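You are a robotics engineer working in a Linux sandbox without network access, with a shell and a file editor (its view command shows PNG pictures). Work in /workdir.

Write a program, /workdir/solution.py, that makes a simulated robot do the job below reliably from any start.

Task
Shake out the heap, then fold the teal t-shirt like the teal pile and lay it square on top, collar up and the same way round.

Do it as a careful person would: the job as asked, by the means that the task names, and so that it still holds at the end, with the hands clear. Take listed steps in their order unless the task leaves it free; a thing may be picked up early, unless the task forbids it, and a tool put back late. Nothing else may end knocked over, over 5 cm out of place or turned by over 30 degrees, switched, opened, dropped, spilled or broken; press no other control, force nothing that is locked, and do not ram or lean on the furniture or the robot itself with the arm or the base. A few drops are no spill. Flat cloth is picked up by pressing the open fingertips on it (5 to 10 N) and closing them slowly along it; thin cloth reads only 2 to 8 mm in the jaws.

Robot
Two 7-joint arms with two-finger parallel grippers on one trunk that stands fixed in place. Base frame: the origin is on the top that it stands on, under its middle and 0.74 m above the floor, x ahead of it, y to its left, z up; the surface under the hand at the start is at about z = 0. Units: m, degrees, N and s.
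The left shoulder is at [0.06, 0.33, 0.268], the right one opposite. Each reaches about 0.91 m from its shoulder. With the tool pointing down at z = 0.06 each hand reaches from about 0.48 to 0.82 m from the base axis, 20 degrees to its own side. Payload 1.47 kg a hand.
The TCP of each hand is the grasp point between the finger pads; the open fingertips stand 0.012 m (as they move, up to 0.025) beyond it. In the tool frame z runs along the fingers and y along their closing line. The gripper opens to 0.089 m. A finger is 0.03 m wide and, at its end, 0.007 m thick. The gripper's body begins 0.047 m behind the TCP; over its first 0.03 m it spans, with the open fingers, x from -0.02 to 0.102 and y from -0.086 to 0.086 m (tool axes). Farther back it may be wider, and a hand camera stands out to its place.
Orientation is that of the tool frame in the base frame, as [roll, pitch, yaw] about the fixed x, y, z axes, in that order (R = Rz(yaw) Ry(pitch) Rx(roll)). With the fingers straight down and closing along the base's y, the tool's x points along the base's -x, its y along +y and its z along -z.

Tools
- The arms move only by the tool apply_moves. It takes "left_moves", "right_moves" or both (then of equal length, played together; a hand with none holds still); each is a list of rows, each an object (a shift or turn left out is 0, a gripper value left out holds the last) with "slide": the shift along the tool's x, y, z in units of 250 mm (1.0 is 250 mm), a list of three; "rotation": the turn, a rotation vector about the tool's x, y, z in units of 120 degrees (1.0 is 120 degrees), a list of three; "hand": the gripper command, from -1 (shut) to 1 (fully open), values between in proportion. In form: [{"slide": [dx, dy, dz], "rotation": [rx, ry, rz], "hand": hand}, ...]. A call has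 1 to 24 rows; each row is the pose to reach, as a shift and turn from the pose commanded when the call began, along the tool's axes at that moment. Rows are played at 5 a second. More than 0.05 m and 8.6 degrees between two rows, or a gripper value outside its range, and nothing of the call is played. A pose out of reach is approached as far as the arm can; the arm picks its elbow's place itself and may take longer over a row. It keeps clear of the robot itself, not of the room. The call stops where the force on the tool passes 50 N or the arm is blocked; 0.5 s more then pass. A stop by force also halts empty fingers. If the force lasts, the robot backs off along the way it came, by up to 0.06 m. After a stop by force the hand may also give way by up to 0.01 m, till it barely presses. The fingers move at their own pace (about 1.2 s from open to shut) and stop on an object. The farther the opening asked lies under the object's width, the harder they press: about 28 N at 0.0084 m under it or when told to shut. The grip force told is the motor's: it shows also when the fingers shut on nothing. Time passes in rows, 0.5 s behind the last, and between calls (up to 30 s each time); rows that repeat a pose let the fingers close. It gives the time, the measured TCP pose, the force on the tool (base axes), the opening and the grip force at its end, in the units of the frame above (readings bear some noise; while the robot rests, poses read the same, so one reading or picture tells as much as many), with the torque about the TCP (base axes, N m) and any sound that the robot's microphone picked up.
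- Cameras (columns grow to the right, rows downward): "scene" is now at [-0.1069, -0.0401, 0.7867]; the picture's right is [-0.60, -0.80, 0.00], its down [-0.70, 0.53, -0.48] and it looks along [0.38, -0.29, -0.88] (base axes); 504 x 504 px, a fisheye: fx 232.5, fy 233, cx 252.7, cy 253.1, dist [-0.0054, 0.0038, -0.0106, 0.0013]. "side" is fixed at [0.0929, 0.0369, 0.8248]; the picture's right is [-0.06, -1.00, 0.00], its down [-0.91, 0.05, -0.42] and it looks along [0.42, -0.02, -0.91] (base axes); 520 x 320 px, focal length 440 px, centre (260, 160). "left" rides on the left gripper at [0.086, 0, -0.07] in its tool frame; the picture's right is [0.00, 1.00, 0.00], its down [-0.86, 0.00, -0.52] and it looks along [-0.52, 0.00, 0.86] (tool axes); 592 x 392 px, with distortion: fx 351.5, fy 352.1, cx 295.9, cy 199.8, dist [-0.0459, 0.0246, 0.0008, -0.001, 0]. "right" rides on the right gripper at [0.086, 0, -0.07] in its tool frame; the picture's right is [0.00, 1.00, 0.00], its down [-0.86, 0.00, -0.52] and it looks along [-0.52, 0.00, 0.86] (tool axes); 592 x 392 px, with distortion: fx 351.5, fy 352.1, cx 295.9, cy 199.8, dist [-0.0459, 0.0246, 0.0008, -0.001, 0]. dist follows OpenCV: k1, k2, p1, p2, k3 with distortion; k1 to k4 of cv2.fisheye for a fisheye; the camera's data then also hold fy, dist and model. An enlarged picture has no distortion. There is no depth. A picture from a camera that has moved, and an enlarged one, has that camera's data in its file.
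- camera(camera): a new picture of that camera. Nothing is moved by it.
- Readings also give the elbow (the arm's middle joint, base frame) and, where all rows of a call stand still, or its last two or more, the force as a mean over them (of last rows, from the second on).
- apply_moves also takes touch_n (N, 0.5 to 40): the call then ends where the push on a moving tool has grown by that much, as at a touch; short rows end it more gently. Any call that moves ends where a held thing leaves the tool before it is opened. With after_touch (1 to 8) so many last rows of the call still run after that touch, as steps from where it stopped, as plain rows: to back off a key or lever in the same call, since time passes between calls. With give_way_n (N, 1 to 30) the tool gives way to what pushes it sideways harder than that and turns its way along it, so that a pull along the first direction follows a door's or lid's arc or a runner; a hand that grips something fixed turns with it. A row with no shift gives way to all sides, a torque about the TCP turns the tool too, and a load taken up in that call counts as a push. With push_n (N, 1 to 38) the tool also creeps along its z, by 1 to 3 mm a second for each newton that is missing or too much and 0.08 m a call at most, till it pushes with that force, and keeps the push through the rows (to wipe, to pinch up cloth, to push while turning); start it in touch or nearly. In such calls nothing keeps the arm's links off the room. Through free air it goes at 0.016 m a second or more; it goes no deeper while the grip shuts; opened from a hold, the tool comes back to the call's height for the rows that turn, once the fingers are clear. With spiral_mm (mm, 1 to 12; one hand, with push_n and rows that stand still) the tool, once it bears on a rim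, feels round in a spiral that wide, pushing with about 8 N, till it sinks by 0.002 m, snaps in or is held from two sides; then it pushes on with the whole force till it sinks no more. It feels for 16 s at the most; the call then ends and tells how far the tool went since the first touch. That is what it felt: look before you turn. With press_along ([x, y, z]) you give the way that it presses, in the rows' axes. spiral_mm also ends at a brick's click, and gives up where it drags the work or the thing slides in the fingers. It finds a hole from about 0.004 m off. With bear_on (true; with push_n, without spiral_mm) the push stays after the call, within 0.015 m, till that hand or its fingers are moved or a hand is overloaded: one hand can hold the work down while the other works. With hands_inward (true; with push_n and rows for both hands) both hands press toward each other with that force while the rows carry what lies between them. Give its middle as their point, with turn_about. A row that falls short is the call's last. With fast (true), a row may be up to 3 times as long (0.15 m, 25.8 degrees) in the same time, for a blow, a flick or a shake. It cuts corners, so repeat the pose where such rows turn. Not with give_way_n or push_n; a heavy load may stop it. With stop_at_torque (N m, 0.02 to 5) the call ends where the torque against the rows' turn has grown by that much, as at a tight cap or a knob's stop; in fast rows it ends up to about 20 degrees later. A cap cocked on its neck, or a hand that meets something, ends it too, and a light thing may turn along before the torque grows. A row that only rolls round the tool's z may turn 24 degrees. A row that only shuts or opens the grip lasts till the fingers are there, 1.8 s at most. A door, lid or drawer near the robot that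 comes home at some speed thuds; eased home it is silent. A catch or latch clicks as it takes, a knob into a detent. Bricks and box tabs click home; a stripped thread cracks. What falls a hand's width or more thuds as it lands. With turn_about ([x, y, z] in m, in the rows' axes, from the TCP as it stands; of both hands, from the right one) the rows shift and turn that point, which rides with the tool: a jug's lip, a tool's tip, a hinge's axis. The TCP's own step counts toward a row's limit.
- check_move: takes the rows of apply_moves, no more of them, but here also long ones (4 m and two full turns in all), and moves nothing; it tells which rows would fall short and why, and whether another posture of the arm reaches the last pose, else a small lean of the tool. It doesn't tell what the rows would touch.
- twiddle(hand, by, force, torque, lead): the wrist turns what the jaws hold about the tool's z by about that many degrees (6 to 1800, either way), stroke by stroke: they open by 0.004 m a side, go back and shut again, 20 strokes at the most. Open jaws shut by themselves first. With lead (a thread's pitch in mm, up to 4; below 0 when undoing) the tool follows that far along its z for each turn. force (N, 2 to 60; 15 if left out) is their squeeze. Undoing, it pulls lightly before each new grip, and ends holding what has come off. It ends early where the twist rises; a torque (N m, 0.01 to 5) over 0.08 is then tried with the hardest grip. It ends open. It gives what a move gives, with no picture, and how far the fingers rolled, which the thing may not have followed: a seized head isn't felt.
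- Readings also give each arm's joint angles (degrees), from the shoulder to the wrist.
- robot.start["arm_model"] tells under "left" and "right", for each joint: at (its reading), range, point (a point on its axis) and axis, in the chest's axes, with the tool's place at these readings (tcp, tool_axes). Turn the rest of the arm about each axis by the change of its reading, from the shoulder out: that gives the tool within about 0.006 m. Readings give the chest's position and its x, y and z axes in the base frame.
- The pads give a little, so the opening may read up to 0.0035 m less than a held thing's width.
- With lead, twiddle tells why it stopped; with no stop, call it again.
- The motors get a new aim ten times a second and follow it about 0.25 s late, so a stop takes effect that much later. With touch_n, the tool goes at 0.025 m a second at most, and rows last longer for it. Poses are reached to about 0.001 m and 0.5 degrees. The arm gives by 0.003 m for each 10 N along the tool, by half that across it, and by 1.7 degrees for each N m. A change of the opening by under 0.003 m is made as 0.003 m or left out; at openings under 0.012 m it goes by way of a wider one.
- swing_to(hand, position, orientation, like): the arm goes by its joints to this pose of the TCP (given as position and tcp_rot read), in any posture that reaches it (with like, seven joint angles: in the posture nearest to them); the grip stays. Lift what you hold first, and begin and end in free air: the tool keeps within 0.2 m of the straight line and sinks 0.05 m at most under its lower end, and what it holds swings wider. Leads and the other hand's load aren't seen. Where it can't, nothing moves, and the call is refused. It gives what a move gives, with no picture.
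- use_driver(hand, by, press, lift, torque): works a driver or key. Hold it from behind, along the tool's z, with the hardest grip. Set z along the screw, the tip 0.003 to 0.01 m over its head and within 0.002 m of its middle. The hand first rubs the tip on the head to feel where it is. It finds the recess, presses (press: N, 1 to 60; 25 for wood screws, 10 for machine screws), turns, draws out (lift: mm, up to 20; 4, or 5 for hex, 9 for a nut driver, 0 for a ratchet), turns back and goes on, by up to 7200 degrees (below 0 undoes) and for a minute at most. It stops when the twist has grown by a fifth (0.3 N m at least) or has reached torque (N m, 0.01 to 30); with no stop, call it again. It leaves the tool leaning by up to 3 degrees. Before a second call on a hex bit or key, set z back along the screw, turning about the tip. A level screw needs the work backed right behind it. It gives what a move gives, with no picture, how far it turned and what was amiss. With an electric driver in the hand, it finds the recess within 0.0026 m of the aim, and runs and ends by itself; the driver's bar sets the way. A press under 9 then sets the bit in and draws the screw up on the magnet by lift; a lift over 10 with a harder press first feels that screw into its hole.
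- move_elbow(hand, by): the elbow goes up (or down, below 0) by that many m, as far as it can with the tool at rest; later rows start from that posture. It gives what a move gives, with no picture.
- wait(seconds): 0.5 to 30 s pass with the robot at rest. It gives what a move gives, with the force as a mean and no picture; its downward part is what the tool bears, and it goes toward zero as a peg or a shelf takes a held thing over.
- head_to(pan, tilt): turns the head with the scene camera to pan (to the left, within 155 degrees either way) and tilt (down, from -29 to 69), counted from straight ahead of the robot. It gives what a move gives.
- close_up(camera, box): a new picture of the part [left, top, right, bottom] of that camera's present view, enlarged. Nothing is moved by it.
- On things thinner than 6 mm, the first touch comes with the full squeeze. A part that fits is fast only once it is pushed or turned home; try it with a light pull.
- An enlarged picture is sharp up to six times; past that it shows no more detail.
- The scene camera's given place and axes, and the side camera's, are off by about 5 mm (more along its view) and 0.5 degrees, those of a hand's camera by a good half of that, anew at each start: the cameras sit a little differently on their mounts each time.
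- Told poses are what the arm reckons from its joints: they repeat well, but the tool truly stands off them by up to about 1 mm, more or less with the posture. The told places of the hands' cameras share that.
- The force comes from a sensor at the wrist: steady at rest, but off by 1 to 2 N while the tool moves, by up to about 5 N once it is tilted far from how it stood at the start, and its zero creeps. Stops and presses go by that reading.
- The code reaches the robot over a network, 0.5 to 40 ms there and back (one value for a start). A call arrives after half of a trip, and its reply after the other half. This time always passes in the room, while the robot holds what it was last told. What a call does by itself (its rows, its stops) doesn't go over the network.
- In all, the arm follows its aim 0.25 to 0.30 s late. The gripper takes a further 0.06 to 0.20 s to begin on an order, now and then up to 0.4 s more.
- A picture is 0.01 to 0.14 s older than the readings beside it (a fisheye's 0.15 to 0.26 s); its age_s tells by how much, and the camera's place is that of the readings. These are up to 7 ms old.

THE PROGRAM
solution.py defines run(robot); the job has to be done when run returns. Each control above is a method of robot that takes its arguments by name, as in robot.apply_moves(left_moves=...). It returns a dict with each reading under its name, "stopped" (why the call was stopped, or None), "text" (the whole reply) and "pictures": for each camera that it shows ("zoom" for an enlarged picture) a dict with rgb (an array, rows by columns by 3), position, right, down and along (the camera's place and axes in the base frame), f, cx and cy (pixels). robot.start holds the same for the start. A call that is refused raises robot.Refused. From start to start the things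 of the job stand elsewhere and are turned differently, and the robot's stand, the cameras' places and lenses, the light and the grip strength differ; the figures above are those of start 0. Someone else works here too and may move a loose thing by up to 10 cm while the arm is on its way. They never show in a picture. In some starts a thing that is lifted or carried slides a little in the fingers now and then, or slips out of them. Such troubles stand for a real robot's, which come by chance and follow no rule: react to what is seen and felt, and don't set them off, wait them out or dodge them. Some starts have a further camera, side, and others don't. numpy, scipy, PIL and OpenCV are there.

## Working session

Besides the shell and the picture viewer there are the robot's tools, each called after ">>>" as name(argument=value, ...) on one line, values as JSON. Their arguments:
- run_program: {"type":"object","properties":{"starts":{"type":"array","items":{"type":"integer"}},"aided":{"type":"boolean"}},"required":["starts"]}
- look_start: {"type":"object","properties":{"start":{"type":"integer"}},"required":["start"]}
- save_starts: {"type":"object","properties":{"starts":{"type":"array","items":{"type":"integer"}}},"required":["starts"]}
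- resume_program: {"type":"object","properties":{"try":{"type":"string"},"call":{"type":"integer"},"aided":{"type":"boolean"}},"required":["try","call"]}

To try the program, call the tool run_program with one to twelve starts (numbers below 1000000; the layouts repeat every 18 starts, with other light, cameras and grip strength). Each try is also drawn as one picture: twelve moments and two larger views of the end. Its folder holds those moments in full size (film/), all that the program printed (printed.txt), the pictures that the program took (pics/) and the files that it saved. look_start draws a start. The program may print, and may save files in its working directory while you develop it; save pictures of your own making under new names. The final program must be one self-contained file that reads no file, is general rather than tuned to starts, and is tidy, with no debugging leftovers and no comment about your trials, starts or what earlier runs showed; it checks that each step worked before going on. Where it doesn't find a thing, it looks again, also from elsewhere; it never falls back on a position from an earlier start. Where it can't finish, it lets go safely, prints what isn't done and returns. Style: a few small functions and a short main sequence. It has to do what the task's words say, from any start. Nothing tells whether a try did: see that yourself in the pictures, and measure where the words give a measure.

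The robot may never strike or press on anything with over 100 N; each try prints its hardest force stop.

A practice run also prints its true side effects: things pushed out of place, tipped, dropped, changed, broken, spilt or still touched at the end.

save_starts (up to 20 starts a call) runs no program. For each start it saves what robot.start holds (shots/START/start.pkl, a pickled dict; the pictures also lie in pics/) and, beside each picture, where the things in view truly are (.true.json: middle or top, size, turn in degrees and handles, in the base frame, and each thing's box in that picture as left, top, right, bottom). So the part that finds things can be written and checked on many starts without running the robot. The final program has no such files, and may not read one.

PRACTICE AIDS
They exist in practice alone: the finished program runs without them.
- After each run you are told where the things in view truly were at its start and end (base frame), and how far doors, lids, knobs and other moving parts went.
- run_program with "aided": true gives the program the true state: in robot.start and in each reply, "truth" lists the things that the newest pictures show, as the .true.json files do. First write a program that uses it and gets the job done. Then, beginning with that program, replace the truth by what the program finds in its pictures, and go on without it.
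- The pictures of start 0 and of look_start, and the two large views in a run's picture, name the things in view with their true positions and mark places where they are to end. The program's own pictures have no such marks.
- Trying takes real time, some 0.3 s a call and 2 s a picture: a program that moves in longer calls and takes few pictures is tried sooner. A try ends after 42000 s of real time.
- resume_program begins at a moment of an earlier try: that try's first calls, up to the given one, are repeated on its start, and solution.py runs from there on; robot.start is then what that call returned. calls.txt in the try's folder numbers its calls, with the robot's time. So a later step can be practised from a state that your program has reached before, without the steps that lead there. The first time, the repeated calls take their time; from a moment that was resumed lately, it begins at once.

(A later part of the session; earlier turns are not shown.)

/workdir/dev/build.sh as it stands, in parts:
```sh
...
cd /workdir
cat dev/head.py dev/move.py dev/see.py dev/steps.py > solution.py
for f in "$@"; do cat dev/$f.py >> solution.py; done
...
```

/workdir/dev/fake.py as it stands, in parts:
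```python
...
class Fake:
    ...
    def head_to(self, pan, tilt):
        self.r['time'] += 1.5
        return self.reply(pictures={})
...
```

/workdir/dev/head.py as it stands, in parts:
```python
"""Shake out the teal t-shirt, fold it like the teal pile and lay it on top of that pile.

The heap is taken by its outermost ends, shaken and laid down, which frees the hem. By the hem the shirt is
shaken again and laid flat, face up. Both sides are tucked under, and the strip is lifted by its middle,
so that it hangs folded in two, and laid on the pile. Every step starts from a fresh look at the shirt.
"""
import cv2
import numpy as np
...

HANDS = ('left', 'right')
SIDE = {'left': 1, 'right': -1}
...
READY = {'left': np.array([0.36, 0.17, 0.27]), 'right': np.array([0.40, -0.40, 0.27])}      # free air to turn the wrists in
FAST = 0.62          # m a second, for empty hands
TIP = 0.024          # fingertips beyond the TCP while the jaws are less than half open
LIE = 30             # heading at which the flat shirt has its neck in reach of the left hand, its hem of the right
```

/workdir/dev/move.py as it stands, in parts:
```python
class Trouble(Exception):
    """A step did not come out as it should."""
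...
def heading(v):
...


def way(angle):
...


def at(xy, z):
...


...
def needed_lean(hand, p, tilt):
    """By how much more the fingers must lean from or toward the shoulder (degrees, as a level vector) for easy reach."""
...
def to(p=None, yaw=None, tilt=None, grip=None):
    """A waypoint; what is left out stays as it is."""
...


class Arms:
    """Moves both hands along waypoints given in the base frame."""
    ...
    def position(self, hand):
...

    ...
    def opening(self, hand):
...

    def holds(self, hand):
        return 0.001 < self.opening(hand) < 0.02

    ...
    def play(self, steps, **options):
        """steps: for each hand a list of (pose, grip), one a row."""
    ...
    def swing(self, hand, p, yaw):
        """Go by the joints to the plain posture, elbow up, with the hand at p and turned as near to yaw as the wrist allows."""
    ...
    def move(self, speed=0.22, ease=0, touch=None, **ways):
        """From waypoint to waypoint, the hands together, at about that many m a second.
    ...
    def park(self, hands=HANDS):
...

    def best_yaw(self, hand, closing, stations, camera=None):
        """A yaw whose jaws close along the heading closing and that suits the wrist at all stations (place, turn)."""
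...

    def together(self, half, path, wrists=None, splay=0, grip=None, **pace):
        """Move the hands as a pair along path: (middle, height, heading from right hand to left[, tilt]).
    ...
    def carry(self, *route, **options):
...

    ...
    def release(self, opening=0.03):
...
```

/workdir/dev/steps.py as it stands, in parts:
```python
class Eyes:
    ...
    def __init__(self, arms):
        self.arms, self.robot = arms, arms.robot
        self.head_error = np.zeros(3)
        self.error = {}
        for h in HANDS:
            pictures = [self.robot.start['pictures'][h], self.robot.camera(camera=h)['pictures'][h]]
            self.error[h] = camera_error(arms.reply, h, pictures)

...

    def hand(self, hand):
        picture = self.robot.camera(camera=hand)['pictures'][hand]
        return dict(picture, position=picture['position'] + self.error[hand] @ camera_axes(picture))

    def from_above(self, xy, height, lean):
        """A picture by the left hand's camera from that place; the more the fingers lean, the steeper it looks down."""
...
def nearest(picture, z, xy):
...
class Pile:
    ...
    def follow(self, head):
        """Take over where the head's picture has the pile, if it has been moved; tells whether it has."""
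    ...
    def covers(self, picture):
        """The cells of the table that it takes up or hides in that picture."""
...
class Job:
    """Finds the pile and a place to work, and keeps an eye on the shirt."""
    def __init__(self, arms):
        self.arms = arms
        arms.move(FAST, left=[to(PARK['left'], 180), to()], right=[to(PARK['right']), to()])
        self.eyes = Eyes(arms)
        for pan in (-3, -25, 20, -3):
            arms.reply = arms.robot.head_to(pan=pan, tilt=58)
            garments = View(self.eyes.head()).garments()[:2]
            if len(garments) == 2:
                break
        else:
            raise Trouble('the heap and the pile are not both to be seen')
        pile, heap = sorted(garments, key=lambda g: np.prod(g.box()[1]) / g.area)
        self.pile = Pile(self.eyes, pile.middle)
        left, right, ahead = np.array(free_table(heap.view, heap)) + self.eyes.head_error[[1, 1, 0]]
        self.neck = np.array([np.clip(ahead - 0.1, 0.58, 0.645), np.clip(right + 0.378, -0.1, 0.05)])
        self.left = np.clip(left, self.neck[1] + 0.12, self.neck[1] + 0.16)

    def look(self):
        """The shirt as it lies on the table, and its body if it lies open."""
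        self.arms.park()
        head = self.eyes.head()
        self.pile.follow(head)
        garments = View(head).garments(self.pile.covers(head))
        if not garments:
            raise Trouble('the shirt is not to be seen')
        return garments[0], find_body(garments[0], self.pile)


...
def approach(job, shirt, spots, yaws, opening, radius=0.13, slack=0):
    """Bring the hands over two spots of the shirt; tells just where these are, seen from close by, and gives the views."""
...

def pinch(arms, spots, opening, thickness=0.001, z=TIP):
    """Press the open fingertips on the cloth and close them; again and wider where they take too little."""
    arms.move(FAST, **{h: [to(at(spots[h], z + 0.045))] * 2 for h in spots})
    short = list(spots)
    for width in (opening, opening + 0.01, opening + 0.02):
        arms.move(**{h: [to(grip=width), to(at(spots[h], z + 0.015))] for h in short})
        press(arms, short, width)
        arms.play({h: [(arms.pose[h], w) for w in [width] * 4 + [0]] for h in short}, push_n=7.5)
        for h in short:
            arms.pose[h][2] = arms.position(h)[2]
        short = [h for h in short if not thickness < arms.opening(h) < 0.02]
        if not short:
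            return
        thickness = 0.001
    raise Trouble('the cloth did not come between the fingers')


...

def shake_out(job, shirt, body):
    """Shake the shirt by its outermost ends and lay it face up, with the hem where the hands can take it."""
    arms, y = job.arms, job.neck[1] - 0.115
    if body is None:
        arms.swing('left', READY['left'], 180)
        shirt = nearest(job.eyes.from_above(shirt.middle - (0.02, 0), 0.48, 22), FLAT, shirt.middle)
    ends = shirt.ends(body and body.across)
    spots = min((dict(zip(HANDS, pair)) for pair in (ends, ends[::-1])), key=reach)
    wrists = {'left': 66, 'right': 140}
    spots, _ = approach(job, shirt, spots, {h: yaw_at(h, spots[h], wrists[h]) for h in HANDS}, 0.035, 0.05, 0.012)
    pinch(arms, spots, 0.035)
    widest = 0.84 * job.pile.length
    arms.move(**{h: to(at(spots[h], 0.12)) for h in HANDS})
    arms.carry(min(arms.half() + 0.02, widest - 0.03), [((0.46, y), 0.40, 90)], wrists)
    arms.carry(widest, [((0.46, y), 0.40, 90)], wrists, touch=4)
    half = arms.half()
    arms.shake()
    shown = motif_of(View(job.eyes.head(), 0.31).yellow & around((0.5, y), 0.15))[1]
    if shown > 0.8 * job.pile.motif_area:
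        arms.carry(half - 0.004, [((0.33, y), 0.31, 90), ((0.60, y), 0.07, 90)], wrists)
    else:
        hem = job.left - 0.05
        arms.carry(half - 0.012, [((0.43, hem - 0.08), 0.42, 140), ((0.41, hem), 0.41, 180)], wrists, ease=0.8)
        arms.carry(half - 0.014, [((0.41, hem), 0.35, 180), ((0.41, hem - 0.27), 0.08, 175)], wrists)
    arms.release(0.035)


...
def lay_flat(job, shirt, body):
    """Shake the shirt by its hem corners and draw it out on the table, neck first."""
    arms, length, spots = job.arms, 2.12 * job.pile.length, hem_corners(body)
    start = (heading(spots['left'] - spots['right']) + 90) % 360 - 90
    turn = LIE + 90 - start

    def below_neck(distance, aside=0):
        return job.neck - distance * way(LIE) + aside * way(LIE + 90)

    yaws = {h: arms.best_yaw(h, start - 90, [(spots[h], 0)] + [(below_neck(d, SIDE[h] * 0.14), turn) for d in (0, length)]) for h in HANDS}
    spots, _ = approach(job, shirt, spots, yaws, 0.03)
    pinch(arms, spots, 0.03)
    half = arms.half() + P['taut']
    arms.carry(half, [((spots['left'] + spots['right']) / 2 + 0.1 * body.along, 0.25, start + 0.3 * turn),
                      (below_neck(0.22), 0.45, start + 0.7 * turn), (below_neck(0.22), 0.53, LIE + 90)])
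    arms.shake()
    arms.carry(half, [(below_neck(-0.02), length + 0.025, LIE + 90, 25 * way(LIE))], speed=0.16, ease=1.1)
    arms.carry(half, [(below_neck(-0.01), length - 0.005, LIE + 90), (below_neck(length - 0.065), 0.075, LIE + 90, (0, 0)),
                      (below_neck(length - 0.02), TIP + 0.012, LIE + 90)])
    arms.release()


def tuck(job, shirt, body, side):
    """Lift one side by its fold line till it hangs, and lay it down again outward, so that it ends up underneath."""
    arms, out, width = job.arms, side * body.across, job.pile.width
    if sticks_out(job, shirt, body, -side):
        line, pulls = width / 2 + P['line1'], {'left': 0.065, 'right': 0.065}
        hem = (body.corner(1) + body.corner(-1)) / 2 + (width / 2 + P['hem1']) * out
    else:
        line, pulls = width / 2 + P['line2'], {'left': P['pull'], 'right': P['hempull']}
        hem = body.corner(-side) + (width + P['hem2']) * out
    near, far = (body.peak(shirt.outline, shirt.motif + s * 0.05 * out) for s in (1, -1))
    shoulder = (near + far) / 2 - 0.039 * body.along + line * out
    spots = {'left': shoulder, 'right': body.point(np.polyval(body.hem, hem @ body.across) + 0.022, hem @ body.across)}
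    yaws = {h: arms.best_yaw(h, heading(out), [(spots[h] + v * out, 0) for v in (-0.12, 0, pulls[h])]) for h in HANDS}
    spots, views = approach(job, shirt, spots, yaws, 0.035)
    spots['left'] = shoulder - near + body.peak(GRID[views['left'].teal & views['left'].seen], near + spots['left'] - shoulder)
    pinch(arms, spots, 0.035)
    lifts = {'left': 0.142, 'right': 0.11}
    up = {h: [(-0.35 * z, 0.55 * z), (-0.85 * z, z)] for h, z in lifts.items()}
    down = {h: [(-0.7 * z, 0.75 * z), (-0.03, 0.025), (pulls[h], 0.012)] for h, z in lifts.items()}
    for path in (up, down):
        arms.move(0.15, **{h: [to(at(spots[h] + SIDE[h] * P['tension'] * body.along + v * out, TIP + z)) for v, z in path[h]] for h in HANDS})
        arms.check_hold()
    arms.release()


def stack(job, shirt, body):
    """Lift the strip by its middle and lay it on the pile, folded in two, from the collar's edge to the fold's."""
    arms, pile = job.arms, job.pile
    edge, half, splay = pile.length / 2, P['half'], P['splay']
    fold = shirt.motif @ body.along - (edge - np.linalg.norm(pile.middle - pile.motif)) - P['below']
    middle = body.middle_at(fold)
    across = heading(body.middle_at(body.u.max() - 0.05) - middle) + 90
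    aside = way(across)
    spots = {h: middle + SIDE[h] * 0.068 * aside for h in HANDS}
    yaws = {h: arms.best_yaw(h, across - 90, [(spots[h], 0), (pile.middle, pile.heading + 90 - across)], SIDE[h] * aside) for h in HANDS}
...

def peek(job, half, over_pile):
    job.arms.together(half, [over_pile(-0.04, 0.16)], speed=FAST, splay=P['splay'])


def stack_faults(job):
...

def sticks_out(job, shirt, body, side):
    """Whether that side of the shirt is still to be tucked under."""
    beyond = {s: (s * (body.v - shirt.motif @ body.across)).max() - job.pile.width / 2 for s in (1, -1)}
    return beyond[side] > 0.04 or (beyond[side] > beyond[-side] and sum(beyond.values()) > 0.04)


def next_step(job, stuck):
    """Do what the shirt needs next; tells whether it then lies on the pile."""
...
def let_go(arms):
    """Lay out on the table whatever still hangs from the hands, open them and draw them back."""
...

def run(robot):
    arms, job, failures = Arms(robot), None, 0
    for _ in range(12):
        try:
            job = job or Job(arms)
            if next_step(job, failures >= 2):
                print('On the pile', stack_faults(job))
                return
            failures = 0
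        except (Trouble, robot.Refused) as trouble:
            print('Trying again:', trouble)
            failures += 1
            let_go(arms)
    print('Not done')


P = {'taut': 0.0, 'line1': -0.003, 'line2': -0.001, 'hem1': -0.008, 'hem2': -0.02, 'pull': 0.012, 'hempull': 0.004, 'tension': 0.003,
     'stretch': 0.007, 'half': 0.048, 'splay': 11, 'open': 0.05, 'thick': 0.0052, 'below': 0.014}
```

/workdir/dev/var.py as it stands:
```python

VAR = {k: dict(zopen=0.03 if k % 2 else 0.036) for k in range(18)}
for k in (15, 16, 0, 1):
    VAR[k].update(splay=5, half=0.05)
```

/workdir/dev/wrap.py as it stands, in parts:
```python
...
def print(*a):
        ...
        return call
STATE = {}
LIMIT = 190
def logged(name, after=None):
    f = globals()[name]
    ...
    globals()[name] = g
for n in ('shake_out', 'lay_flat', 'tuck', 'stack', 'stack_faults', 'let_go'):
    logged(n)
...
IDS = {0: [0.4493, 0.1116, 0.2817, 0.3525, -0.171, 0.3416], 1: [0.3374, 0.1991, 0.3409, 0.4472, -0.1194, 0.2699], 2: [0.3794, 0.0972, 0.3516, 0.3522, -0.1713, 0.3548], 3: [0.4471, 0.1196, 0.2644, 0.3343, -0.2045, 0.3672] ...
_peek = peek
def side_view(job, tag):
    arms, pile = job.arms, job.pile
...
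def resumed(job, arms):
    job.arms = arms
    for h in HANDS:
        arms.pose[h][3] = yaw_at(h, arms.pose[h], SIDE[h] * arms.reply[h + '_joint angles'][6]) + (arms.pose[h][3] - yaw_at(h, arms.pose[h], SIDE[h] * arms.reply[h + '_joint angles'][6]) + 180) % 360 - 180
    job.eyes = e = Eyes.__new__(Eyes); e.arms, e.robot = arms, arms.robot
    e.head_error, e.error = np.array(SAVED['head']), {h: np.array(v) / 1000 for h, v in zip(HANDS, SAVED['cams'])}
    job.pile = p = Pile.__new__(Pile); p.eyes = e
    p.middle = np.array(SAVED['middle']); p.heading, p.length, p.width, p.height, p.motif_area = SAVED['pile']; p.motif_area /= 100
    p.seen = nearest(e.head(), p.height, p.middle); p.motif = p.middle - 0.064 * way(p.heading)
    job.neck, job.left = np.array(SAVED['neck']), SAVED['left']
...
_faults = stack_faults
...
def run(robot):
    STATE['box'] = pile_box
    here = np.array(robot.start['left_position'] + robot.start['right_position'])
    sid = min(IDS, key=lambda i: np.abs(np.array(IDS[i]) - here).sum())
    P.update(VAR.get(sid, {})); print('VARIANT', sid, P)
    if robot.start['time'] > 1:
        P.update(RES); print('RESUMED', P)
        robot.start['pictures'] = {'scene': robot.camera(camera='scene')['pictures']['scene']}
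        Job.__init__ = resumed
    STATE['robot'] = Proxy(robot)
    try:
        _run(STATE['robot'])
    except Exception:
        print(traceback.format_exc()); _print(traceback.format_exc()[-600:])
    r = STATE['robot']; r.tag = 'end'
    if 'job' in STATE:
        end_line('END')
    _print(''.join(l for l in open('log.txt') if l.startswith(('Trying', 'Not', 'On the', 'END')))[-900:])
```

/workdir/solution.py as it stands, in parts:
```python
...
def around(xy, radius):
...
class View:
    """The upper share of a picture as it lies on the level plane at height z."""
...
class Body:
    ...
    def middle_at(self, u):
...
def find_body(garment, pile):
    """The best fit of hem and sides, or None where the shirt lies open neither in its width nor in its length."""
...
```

View /workdir/tmp/v.png

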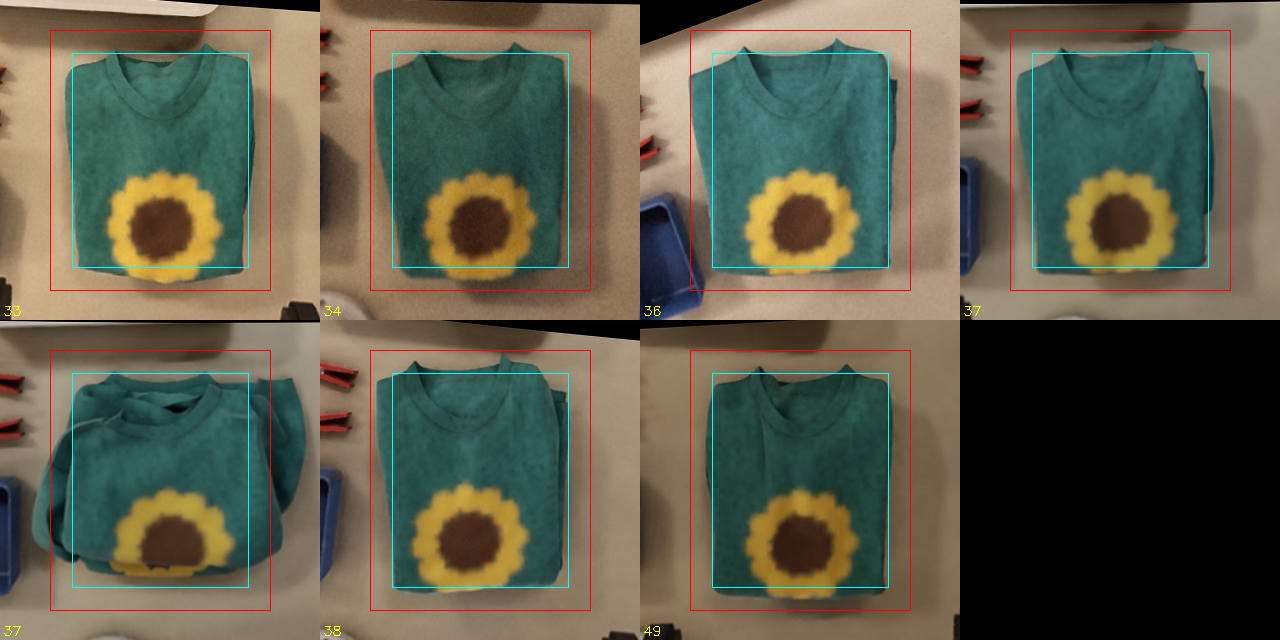

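```bash
cd /workdir; for s in 33 38; do sed -n '/== refold/,/Trying/p' runs/020_start$s/log.txt | cut -c1-190 | sed 's/\[[-0-9, ]*, [-0-9]*, [-0-9]*, [-0-9]*, [-0-9]*\]//g'; done; python dev/t15.py 020; grep -h -B2 "== stack$" runs/020_start*/log.txt | grep LOOK | cut -c1-200; for s in 33 34 36 37 38 49; do sed -n '/== stack$/,/== stack_f/p' runs/020_start$s/log.txt | grep -c push_n; done
```

```text
== refold
 #110 swing t=186.8 real=3139 | [0.36, 0.171, 0.27] w=0.0884 F=[0, 0, 0]  | [0.33, -0.54, 0.3] w=0.0000 F=[0, 0, 0]  
 #111 swing t=188.0 real=3144 | [0.36, 0.171, 0.27] w=0.0884 F=[0, 0, 0]  | [0.4, -0.399, 0.27] w=0.0000 F=[0, 0, 0]  
 #112 apply fast t=190.2 real=3152 | [0.4, 0.233, 0.201] w=0.0300 F=[0, 0, 0]  | [0.413, 0.066, 0.201] w=0.0300 F=[0, 0, 0]  
 #113 apply fast t=192.0 real=3158 | [0.402, 0.215, 0.132] w=0.0300 F=[0, 0, 0]  | [0.412, 0.091, 0.132] w=0.0300 F=[0, 0, 0]  
 #114 apply t=193.1 real=3166 | [0.402, 0.215, 0.102] w=0.0359 F=[0, 0, 0]  | [0.412, 0.088, 0.103] w=0.0359 F=[0, 0, 0]  
 #115 apply push_n t=196.7 real=3292 | [0.402, 0.213, 0.074] w=0.0000 F=[-2, 0, 7]  | [0.413, 0.089, 0.075] w=0.0000 F=[-1, -1, 7] [18, 31, 35, 108, -23, 48, 150
 #116 apply t=199.0 real=3375 | [0.401, 0.215, 0.099] w=0.0459 F=[0, 0, 0]  | [0.412, 0.087, 0.098] w=0.0455 F=[0, 0, 0]  
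 #117 apply push_n t=201.4 real=3429 | [0.402, 0.214, 0.085] w=0.0000 F=[0, 0, 0]  | [0.412, 0.09, 0.087] w=0.0000 F=[0, 0, 0]  
 #118 apply t=202.4 real=3452 | [0.402, 0.215, 0.102] w=0.0548 F=[0, 0, 0]  | [0.413, 0.088, 0.102] w=0.0466 F=[0, 0, 0]  
 #119 apply push_n t=204.8 real=3504 | [0.402, 0.214, 0.09] w=0.0000 F=[0, 0, 0]  | [0.412, 0.089, 0.088] w=0.0000 F=[0, 0, 0]  
Trying again: the cloth did not come between the fingers
== refold
 #110 swing t=172.8 real=2818 | [0.36, 0.17, 0.27] w=0.0889 F=[0, 0, 0]  | [0.331, -0.54, 0.3] w=0.0000 F=[0, 0, 0]  
 #111 swing t=175.0 real=2827 | [0.36, 0.17, 0.27] w=0.0889 F=[0, 0, 0]  | [0.399, -0.4, 0.27] w=0.0000 F=[0, 0, 0]  
 #112 apply fast t=177.4 real=2835 | [0.397, 0.286, 0.2] w=0.0299 F=[0, 0, 0]  | [0.416, 0.122, 0.201] w=0.0299 F=[0, 0, 0]  
 #113 apply fast t=179.2 real=2841 | [0.397, 0.268, 0.13] w=0.0299 F=[0, 0, -1]  | [0.412, 0.142, 0.132] w=0.0299 F=[0, 0, 0]  
 #114 apply t=180.1 real=2852 | [0.398, 0.267, 0.102] w=0.0361 F=[0, 1, 0]  | [0.413, 0.142, 0.102] w=0.0361 F=[0, 0, 0]  
 #115 apply push_n t=186.5 real=3156 | [0.4, 0.267, 0.072] w=0.0000 F=[-1, 1, 7]  | [0.413, 0.142, 0.076] w=0.0044 F=[0, -1, 8]  
 #116 apply t=187.4 real=3208 | [0.396, 0.268, 0.098] w=0.0464 F=[0, 0, 0]  | [0.413, 0.142, 0.076] w=0.0044 F=[0, -1, 8]  
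 #117 apply push_n t=189.6 real=3310 | [0.398, 0.267, 0.088] w=0.0000 F=[0, 0, 0]  | [0.413, 0.142, 0.076] w=0.0044 F=[0, -1, 8]  
 #118 apply t=190.6 real=3351 | [0.398, 0.267, 0.101] w=0.0495 F=[0, 0, 0]  | [0.413, 0.142, 0.076] w=0.0044 F=[0, -1, 8]  
 #119 apply push_n t=193.1 real=3455 | [0.399, 0.268, 0.087] w=0.0000 F=[0, 0, 0]  | [0.414, 0.142, 0.076] w=0.0044 F=[0, -1, 8]  
Trying again: the cloth did not come between the fingers
020_start33 strip hem sep  89 hang [[-9, 28, -208], [-7, -30, -204], [8, -28, -141], [-27, 3, -153], [59, 13, -209]] end [43, -46, -17, 11] w 6.7 7.8
020_start34 strip hem sep 101 hang [[-1, 74, -206], [-15, -17, -201], [-19, -5, -167], [-25, 15, -166], [19, 26, -221]] end [79, -22, -3, 18] w 6.5 6.8
020_start36 strip hem sep 145 hang [[-17, 43, -211], [-11, -40, -211], [-6, -5, -160], [-12, 21, -169], [49, 8, -221]] end [72, -66, -11, 34] w 6.7 6.7
020_start37 strip hem sep  73 hang [[-12, 32, -209], [-24, -26, -203], [-12, -22, -179], [-23, 10, -157], [46, 6, -221]] end [53, -40, -31, 21] w 6.4 7.3
020_start38 strip hem sep  97 hang [[-22, 41, -212], [-17, -30, -205], [-8, -24, -180], [-25, -1, -165], [29, 17, -228]] end [48, -42, -31, -3] w 6.4 6.8
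020_start49 strip hem sep  78 hang [[-22, 29, -198], [-17, -24, -202], [-12, -22, -150], [-32, 6, -163], [17, 19, -215]] end [37, -40, -29, 7] w 6.8 7.6
LOOK area 0.073 motif [0.469, -0.127] 0.0102 fault 0.0012 w 0.165 head 31.0 len 0.442 corners [[0.187, -0.186], [0.277, -0.324]] hem [0.095, -0.07] most [0.097, -0.09]
LOOK area 0.070 motif [0.474, -0.11] 0.0093 fault 0.0012 w 0.160 head 32.0 len 0.432 corners [[0.2, -0.171], [0.284, -0.306]] hem [0.094, -0.066] most [0.093, -0.095]
LOOK area 0.075 motif [0.475, -0.138] 0.0090 fault 0.0010 w 0.176 head 28.6 len 0.434 corners [[0.195, -0.185], [0.282, -0.338]] hem [0.093, -0.083] most [0.094, -0.09]
LOOK area 0.073 motif [0.467, -0.023] 0.0092 fault 0.0012 w 0.167 head 30.2 len 0.431 corners [[0.196, -0.08], [0.277, -0.226]] hem [0.088, -0.079] most [0.093, -0.089]
LOOK area 0.072 motif [0.477, -0.132] 0.0104 fault 0.0012 w 0.170 head 27.9 len 0.449 corners [[0.202, -0.189], [0.283, -0.338]] hem [0.078, -0.092] most [0.084, -0.095]
LOOK area 0.073 motif [0.462, -0.117] 0.0095 fault 0.0009 w 0.168 head 29.9 len 0.434 corners [[0.187, -0.173], [0.272, -0.319]] hem [0.088, -0.08] most [0.092, -0.088]
4
4
4
4
4
4
```

View /workdir/tmp/v.png

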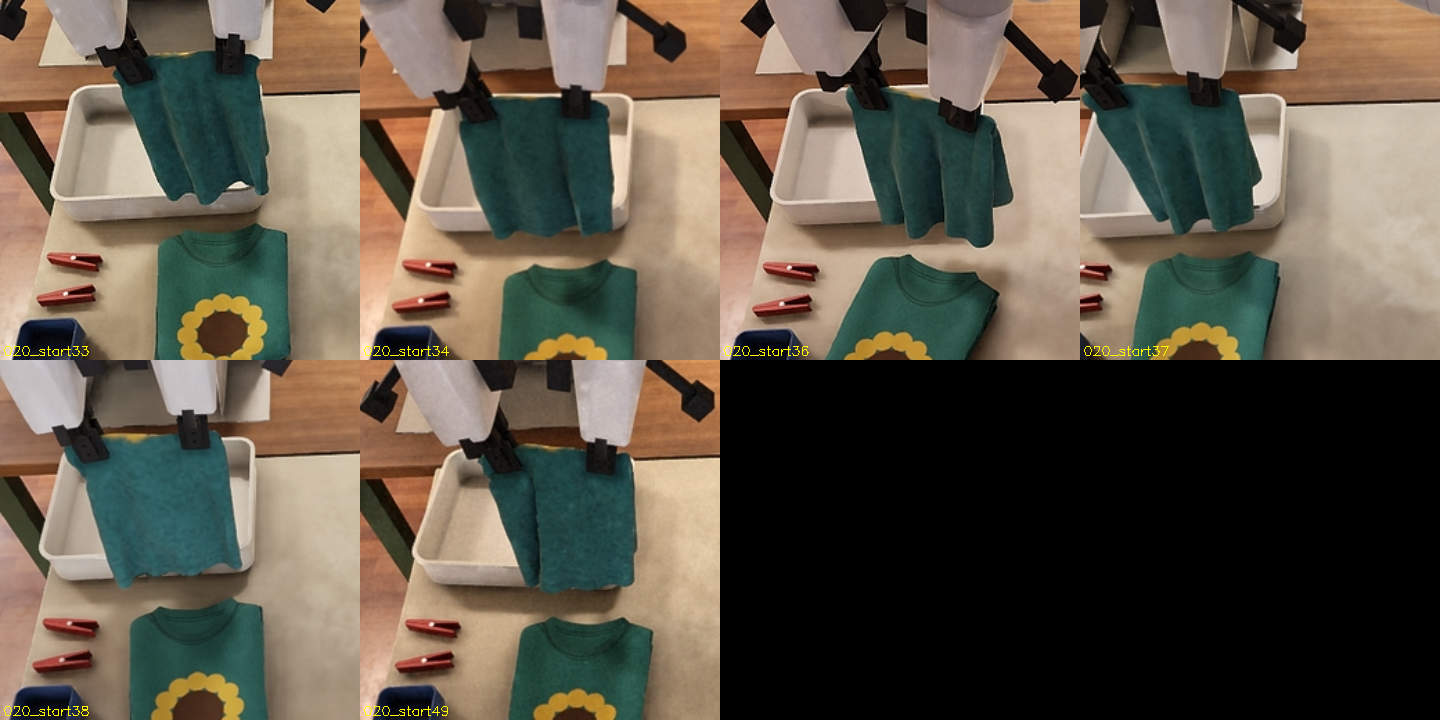

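```bash
cd /workdir; cat > dev/t16.py <<'E'
import glob,re,sys
pat=re.compile(r'#(\d+) (\w+)(.*?) t=([\d.]+) real=\d+ \| (\[.*?\]) w=([\d.]+) F=(\[.*?\]) \[.*?\] \| (\[.*?\]) w=([\d.]+) F=(\[.*?\])')
import collections
D=collections.defaultdict(list)
for f in sorted(sum([glob.glob('/workdir/runs/%s_start*/log.txt'%r) for r in sys.argv[1:]],[])):
    prev=None; tag=''; n=0
    for l in open(f):
        if l.startswith('=='): tag=l.split()[1]; n=0
        m=pat.search(l)
        if not m: continue
        cur=dict(n=int(m[1]),t=float(m[4]),z=[eval(m[5])[2],eval(m[8])[2]],w=[float(m[6]),float(m[9])],F=[eval(m[7])[2],eval(m[10])[2]])
        if 'push_n' in m[3]:
            n+=1
            hs=[k for k in (0,1) if abs(cur['z'][k]-prev['z'][k])>0.002]
            D[tag]+=[(cur['t']-prev['t'],cur['F'][k],cur['w'][k]) for k in hs]
            if (n>(1 if tag!='stack' else 2) and '020' not in f) or any(cur['F'][k]<4 or cur['w'][k]<0.001 for k in hs):
                print(f[14:26],tag,n,'dt %.1f'%(cur['t']-prev['t']),[(prev['z'][k],cur['z'][k],prev['w'][k],cur['w'][k],cur['F'][k]) for k in hs])
        prev=cur
import numpy as np
for t,v in D.items(): print(t,len(v),np.percentile(np.array(v),[0,10,50,90,100],axis=0).T.round(4).tolist())
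E
python dev/t16.py 014 015 017 018 019 020
```

```text
017_start24/ tuck 1 dt 6.3 [(0.04, 0.027, 0.0346, 0.004, 7), (0.039, 0.027, 0.0349, 0.0025, 3)]
020_start33/ refold 1 dt 3.6 [(0.102, 0.074, 0.0359, 0.0, 7), (0.103, 0.075, 0.0359, 0.0, 7)]
020_start33/ refold 2 dt 2.4 [(0.099, 0.085, 0.0459, 0.0, 0), (0.098, 0.087, 0.0455, 0.0, 0)]
020_start33/ refold 3 dt 2.4 [(0.102, 0.09, 0.0548, 0.0, 0), (0.102, 0.088, 0.0466, 0.0, 0)]
020_start34/ refold 1 dt 2.2 [(0.1, 0.086, 0.0296, 0.0, 0), (0.1, 0.086, 0.0299, 0.0, 0)]
020_start34/ refold 2 dt 2.2 [(0.1, 0.086, 0.04, 0.0, 0), (0.1, 0.087, 0.04, 0.0, 0)]
020_start34/ refold 3 dt 2.4 [(0.1, 0.085, 0.0468, 0.0, 0), (0.1, 0.086, 0.0497, 0.0, 0)]
020_start36/ refold 1 dt 6.3 [(0.102, 0.072, 0.0355, 0.0, 7), (0.101, 0.074, 0.0359, 0.0048, 7)]
020_start36/ refold 2 dt 2.1 [(0.098, 0.089, 0.0462, 0.0, 0)]
020_start36/ refold 3 dt 2.8 [(0.102, 0.086, 0.054, 0.0, 0)]
020_start37/ tuck 1 dt 6.3 [(0.039, 0.027, 0.0344, 0.0045, 7), (0.039, 0.028, 0.0347, 0.0039, 3)]
020_start38/ stack 1 dt 1.6 [(0.039, 0.03, 0.0499, 0.0495, 2)]
020_start38/ refold 1 dt 6.4 [(0.102, 0.072, 0.0361, 0.0, 7), (0.102, 0.076, 0.0361, 0.0044, 8)]
020_start38/ refold 2 dt 2.2 [(0.098, 0.088, 0.0464, 0.0, 0)]
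020_start38/ refold 3 dt 2.5 [(0.101, 0.087, 0.0495, 0.0, 0)]
020_start49/ refold 1 dt 2.2 [(0.102, 0.087, 0.036, 0.0, 0), (0.102, 0.089, 0.036, 0.0, 0)]
020_start49/ refold 2 dt 2.4 [(0.102, 0.085, 0.0461, 0.0, 0), (0.101, 0.088, 0.0457, 0.0, 0)]
020_start49/ refold 3 dt 2.6 [(0.102, 0.084, 0.0418, 0.0, 0), (0.102, 0.086, 0.0504, 0.0, 1)]
shake_out 82 [[2.1, 2.4, 3.2, 6.4, 6.5], [6.0, 7.0, 8.0, 8.0, 9.0], [0.0016, 0.004, 0.0048, 0.0061, 0.0069]]
lay_flat 68 [[2.1, 2.3, 2.8, 6.4, 6.4], [6.0, 7.0, 8.0, 9.0, 10.0], [0.0022, 0.0023, 0.0029, 0.004, 0.0071]]
tuck 138 [[2.1, 2.68, 6.3, 6.4, 6.4], [3.0, 6.0, 8.0, 9.0, 17.0], [0.0022, 0.0032, 0.0039, 0.0048, 0.0067]]
stack 72 [[1.5, 1.6, 3.0, 6.4, 6.4], [2.0, 6.0, 7.0, 8.0, 9.0], [0.0041, 0.0053, 0.0067, 0.0503, 0.0507]]
refold 28 [[2.1, 2.2, 2.4, 6.3, 6.4], [0.0, 0.0, 0.0, 7.0, 8.0], [0.0, 0.0, 0.0, 0.0023, 0.0048]]
```

```bash
cd /workdir
cp dev/steps.py tmp/steps_020.py; cp dev/wrap.py tmp/wrap_020.py; cp tmp/wrap_019.py dev/wrap.py; python - <<'E'
s=open('dev/steps.py').read()
def rep(a,b):
    global s
    assert s.count(a)==1,(a,s.count(a))
    s=s.replace(a,b)
rep(s[s.index("def pinch("):s.index("def shake_out(")],'''def pinch(arms, spots, opening, thickness=THIN):
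    """Press the open fingertips on the cloth and close them; again and wider where they take too little."""
    arms.move(FAST, **{h: [to(at(spots[h], TIP + 0.045))] * 2 for h in spots})
    short = list(spots)
    for width, least in ((opening, thickness), (opening + 0.01, THIN), (opening + 0.02, THIN)):
        arms.move(**{h: [to(grip=width), to(at(spots[h], TIP + 0.015))] for h in short})
        arms.play({h: [(arms.pose[h], w) for w in [width] * 6 + [0]] for h in short}, push_n=7.5)
        for h in short:
            arms.pose[h][2] = arms.position(h)[2]
        short = [h for h in short if not (arms.holds(h) and arms.opening(h) > least)]
        if not short:
            return
    raise Trouble('the cloth did not come between the fingers')


''')
rep("arms.half() + P['taut']","arms.half()")
rep("width / 2 + P['line1']","width / 2 - 0.003")
rep("(width / 2 + P['hem1'])","(width / 2 - 0.008)")
rep("width / 2 + P['line2'], {'left': P['pull'], 'right': P['hempull']}","width / 2 - 0.001, {'left': 0.012, 'right': 0.004}")
rep("(width + P['hem2'])","(width - 0.02)")
rep("P['tension']","0.003")
rep(s[s.index("def stack("):s.index("def sticks_out(")],'''def lift_strip(job, shirt, body):
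    """Take the strip, with the sides under it, where it is to be folded, and lift it till both halves hang."""
    arms, pile = job.arms, job.pile
    middle = body.middle_at(shirt.motif @ body.along - (pile.length / 2 - np.linalg.norm(pile.middle - pile.motif)) - 0.014)
    across = heading(body.middle_at(body.u.max() - 0.05) - middle) + 93     # the right hand's pinch, made first, draws it askew
    aside = way(across)
    spots = {h: middle + SIDE[h] * 0.068 * aside for h in HANDS}
    yaws = {h: arms.best_yaw(h, across - 90, [(spots[h], 0), (pile.middle, pile.heading + 90 - across)], SIDE[h] * aside) for h in HANDS}
    middle = sum(approach(job, shirt, spots, yaws, 0.05)[0].values()) / 2
    left, right = middle + 0.05 * aside, middle - 0.05 * aside
    arms.move(FAST, right=to(at(right, 0.1)), left=to(at(left + 0.035 * aside, 0.15)))
    pinch(arms, {'right': right}, 0.05, THICK)
    arms.move(right=to(at(right - 0.009 * aside, TIP + 0.01), tilt=(SPLAY + 7) * aside))
    pinch(arms, {'left': left}, 0.05, THICK)
    arms.carry(0.059, [(middle, TIP + z, across, (0, 0)) for z in (0.05, pile.height + pile.length + 0.055)], splay=SPLAY, speed=0.15, ease=0.8)


def stack(job):
    """Lay the hanging shirt on the pile, from the collar's edge to the fold's, and stroke the fold flat."""
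    arms, pile = job.arms, job.pile
    edge, half = pile.length / 2, arms.half()

    def over_pile(along, z):
        """Where the fingertips are to be; both hands lean as the left one has to, so that they keep clear of each other."""
        p, aside = at(pile.middle + along * way(pile.heading), TIP + pile.height + z), way(pile.heading + 90)
        lean = needed_lean('left', p + at(half * aside, 0), -SPLAY * aside)
        return p[:2] - TIP * np.radians(lean), p[2], pile.heading + 90, lean

    for _ in range(3):
        arms.carry(half, [over_pile(edge + 0.04, pile.length + 0.03)], splay=SPLAY, speed=0.2, ease=0.8)
        if not pile.follow(job.eyes.head()):
            break
    arms.carry(half, [over_pile(edge + 0.035, pile.length - 0.01), over_pile(0.065 - edge, 0.05), over_pile(0.022 - edge, 0.024)],
               splay=SPLAY, speed=0.15)
    arms.release(0.04)
    for grip in (0.04, 0):
        arms.together(half + 0.005, [over_pile(0.046 - edge, 0.065)], splay=SPLAY, grip=grip)
    arms.together(half + 0.005, [over_pile(0.046 - edge, 0.029), over_pile(0.014 - edge, 0.022), over_pile(0.014 - edge, 0.06)],
                  splay=SPLAY, speed=0.1)
    arms.together(half + 0.03, [over_pile(-0.04, 0.16)], splay=SPLAY, speed=FAST)


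def faults(job):
    """What a look from above finds amiss with the shirt on the pile."""
    pile = job.pile
    job.arms.park(['right'])
    job.arms.swing('left', READY['left'], 180)
    top = nearest(job.eyes.from_above(pile.middle + (0.11, 0), 0.46, 8), pile.height + 0.025, pile.middle)
    job.arms.park()
    extent = abs((top.outline - pile.middle) @ np.array([way(pile.heading), way(pile.heading + 90)]).T).max(0)
    beyond = (extent - (pile.length / 2, pile.width / 2)).max()
    found = []
    if beyond > 0.02:
        found.append('it sticks out by %.1f cm' % (100 * beyond))
    if top.motif is None or np.linalg.norm(top.motif - pile.motif) > 0.025:
        found.append('its print is not over that of the pile')
    return found


''')
rep('''        stack(job, shirt, body)
        return True''','''        lift_strip(job, shirt, body)
        stack(job)
        return True''')
rep(s[s.index("def run(robot)"):],'''def run(robot):
    arms, job, stacked, failures = Arms(robot), None, False, 0
    for _ in range(14):
        try:
            job = job or Job(arms)
            stacked = stacked or next_step(job, failures >= 2)
            if stacked:
                found = faults(job)
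                print('Not done: the shirt is on the pile, but ' + ' and '.join(found) if found else 'The shirt lies folded on the pile.')
                return
            failures = 0
        except (Trouble, robot.Refused) as trouble:
            print('Trying again:', trouble)
            failures += 1
            let_go(arms)
    print('Not done: how the shirt lies on the pile could not be checked.' if stacked else 'Not done: the shirt is not folded and not on the pile.')
''')
rep('''        self.arms.park()
        head = self.eyes.head()
        self.pile.follow(head)
        garments = View(head).garments(self.pile.covers(head))
        if not garments:
            raise Trouble('the shirt is not to be seen')
        return garments[0], find_body(garments[0], self.pile)
''','''        self.arms.park()
        for head in self.eyes.around():
            self.pile.follow(head)
            for shirt in View(head).garments(self.pile.covers(head)):
                return shirt, find_body(shirt, self.pile)
        raise Trouble('the shirt is not to be seen')
''')
rep('''        for pan in (-3, -25, 20, -3):
            arms.reply = arms.robot.head_to(pan=pan, tilt=58)
            garments = View(self.eyes.head()).garments()[:2]
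''','''        for head in self.eyes.around():
            garments = View(head).garments()[:2]
''')
rep('''    def hand(self, hand):''','''    def around(self):
        """Pictures by the head, looking ahead and then to either side, for as long as more are asked for."""
        for pan in (-3, -25, 20):
            if pan != self.pan:
                self.pan, self.arms.reply = pan, self.robot.head_to(pan=pan, tilt=58)
            yield self.head()

    def hand(self, hand):''')
rep("        self.head_error = np.zeros(3)\n        self.error = {}\n","        self.pan, self.head_error, self.error = None, np.zeros(3), {}\n")
s=s.replace("def around(self)","def survey(self)").replace("self.eyes.around()","self.eyes.survey()")
open('dev/steps.py','w').write(s)
h=open('dev/head.py').read()
h=h.replace("LIE = 30 ","THIN, THICK = 0.001, 0.0052       # least opening of jaws that hold any cloth, and of those that hold a tucked side as well\nSPLAY = 6            # degrees by which hands that work close together lean apart, to keep the wrists clear\nLIE = 30 ")
open('dev/head.py','w').write(h)
m=open('dev/move.py').read()
m=m.replace("return 0.001 < self.opening(hand) < 0.02","return THIN < self.opening(hand) < 0.02")
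open('dev/move.py','w').write(m)
w=open('dev/wrap.py').read()
w=w.replace("('shake_out', 'lay_flat', 'tuck', 'stack', 'stack_faults', 'let_go')","('shake_out', 'lay_flat', 'tuck', 'lift_strip', 'stack', 'let_go')")
w=w.replace("_peek = peek\n","")
w=w.replace('''def peek(job, half, over_pile):
    _peek(job, half, over_pile)
    side_view(job, 'peek')
''','''_faults = faults
def faults(job):
    side_view(job, 'peek'); STATE['robot'].tag = 'stack_faults'; print('== stack_faults')
    return _faults(job)
''')
w=w.replace("STATE = {}\n","STATE = {}\nP = {}\n").replace("'On the', 'END'","'The shirt', 'END'").replace("e.arms, e.robot = arms, arms.robot","e.arms, e.robot, e.pan = arms, arms.robot, -3")
open('dev/wrap.py','w').write(w)
E
echo -e "\nVAR = {}" > dev/var.py; dev/build.sh var wrap; python dev/smoke.py | tail -4 | cut -c1-200; cat dev/smoke.py; dev/build.sh; python -m pyflakes solution.py; python dev/smoke.py | tail -3
```

```text
887 solution.py
The shirt lies folded on the pile.
END neck [0.201, -0.304, 0.005] corners [[0.183, -0.323, 0.002], [0.287, -0.127, 0.004], [0.233, -0.107, 0.004], [0.1, -0.289, 0.008]] own [[0.184, -0.14, 0.001], [0.208, -0.209, 0.001], [0.119, -0.28

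169.75000000000003 113
import sys,os,pickle,glob; sys.path[:0]=['/workdir/dev','/workdir']
os.makedirs('/workdir/tmp/smoke',exist_ok=True); os.chdir('/workdir/tmp/smoke')
for f in glob.glob('*'): os.remove(f)
import fake, solution as S, numpy as np
L=lambda f:pickle.load(open(glob.glob('/workdir/runs/'+f+'.pkl')[0],'rb'))[:2]
for hang in ('008_start3/s01_hang1','008_start0/s01_hang1'):
    looks=['013_start3/a_head','012_start3/s02_laid1','017_start31/s047_look_scene','017_start31/s060_look_scene','017_start31/s073_look_scene']
    last=[]
    lefts=['013_start3/a_left','013_start3/b_pile1','013_start3/b_pile2','013_start3/c_heap']
    def pics(self,cam,box):
        tag=S.STATE['robot'].tag
        if cam=='scene' and tag=='look': last[:]=[looks[0]]
        if cam=='left' and tag=='tuck': return L(last[0])
        if cam=='scene': return L(looks.pop(0) if tag=='look' else hang if tag=='shake_out' else '013_start3/a_head')
        if cam=='left' and lefts: return L(lefts.pop(0))
        return L('013_start3/a_right' if tag=='start' else '013_start3/b_pile2')
    S.offset=lambda *a:(np.zeros(2),1)
    f=fake.Fake(3,pics); S.STATE.clear()
    for h in S.HANDS: f.r[h+'_gripper_width']=0.0888
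    S.run(f); print(f.r['time'],f.calls)
760 solution.py
python3.13: No module named pyflakes
Traceback (most recent call last):
  File "/workdir/dev/smoke.py", line 18, in <module>
    f=fake.Fake(3,pics); S.STATE.clear()
                         ^^^^^^^
AttributeError: module 'solution' has no attribute 'STATE'
```

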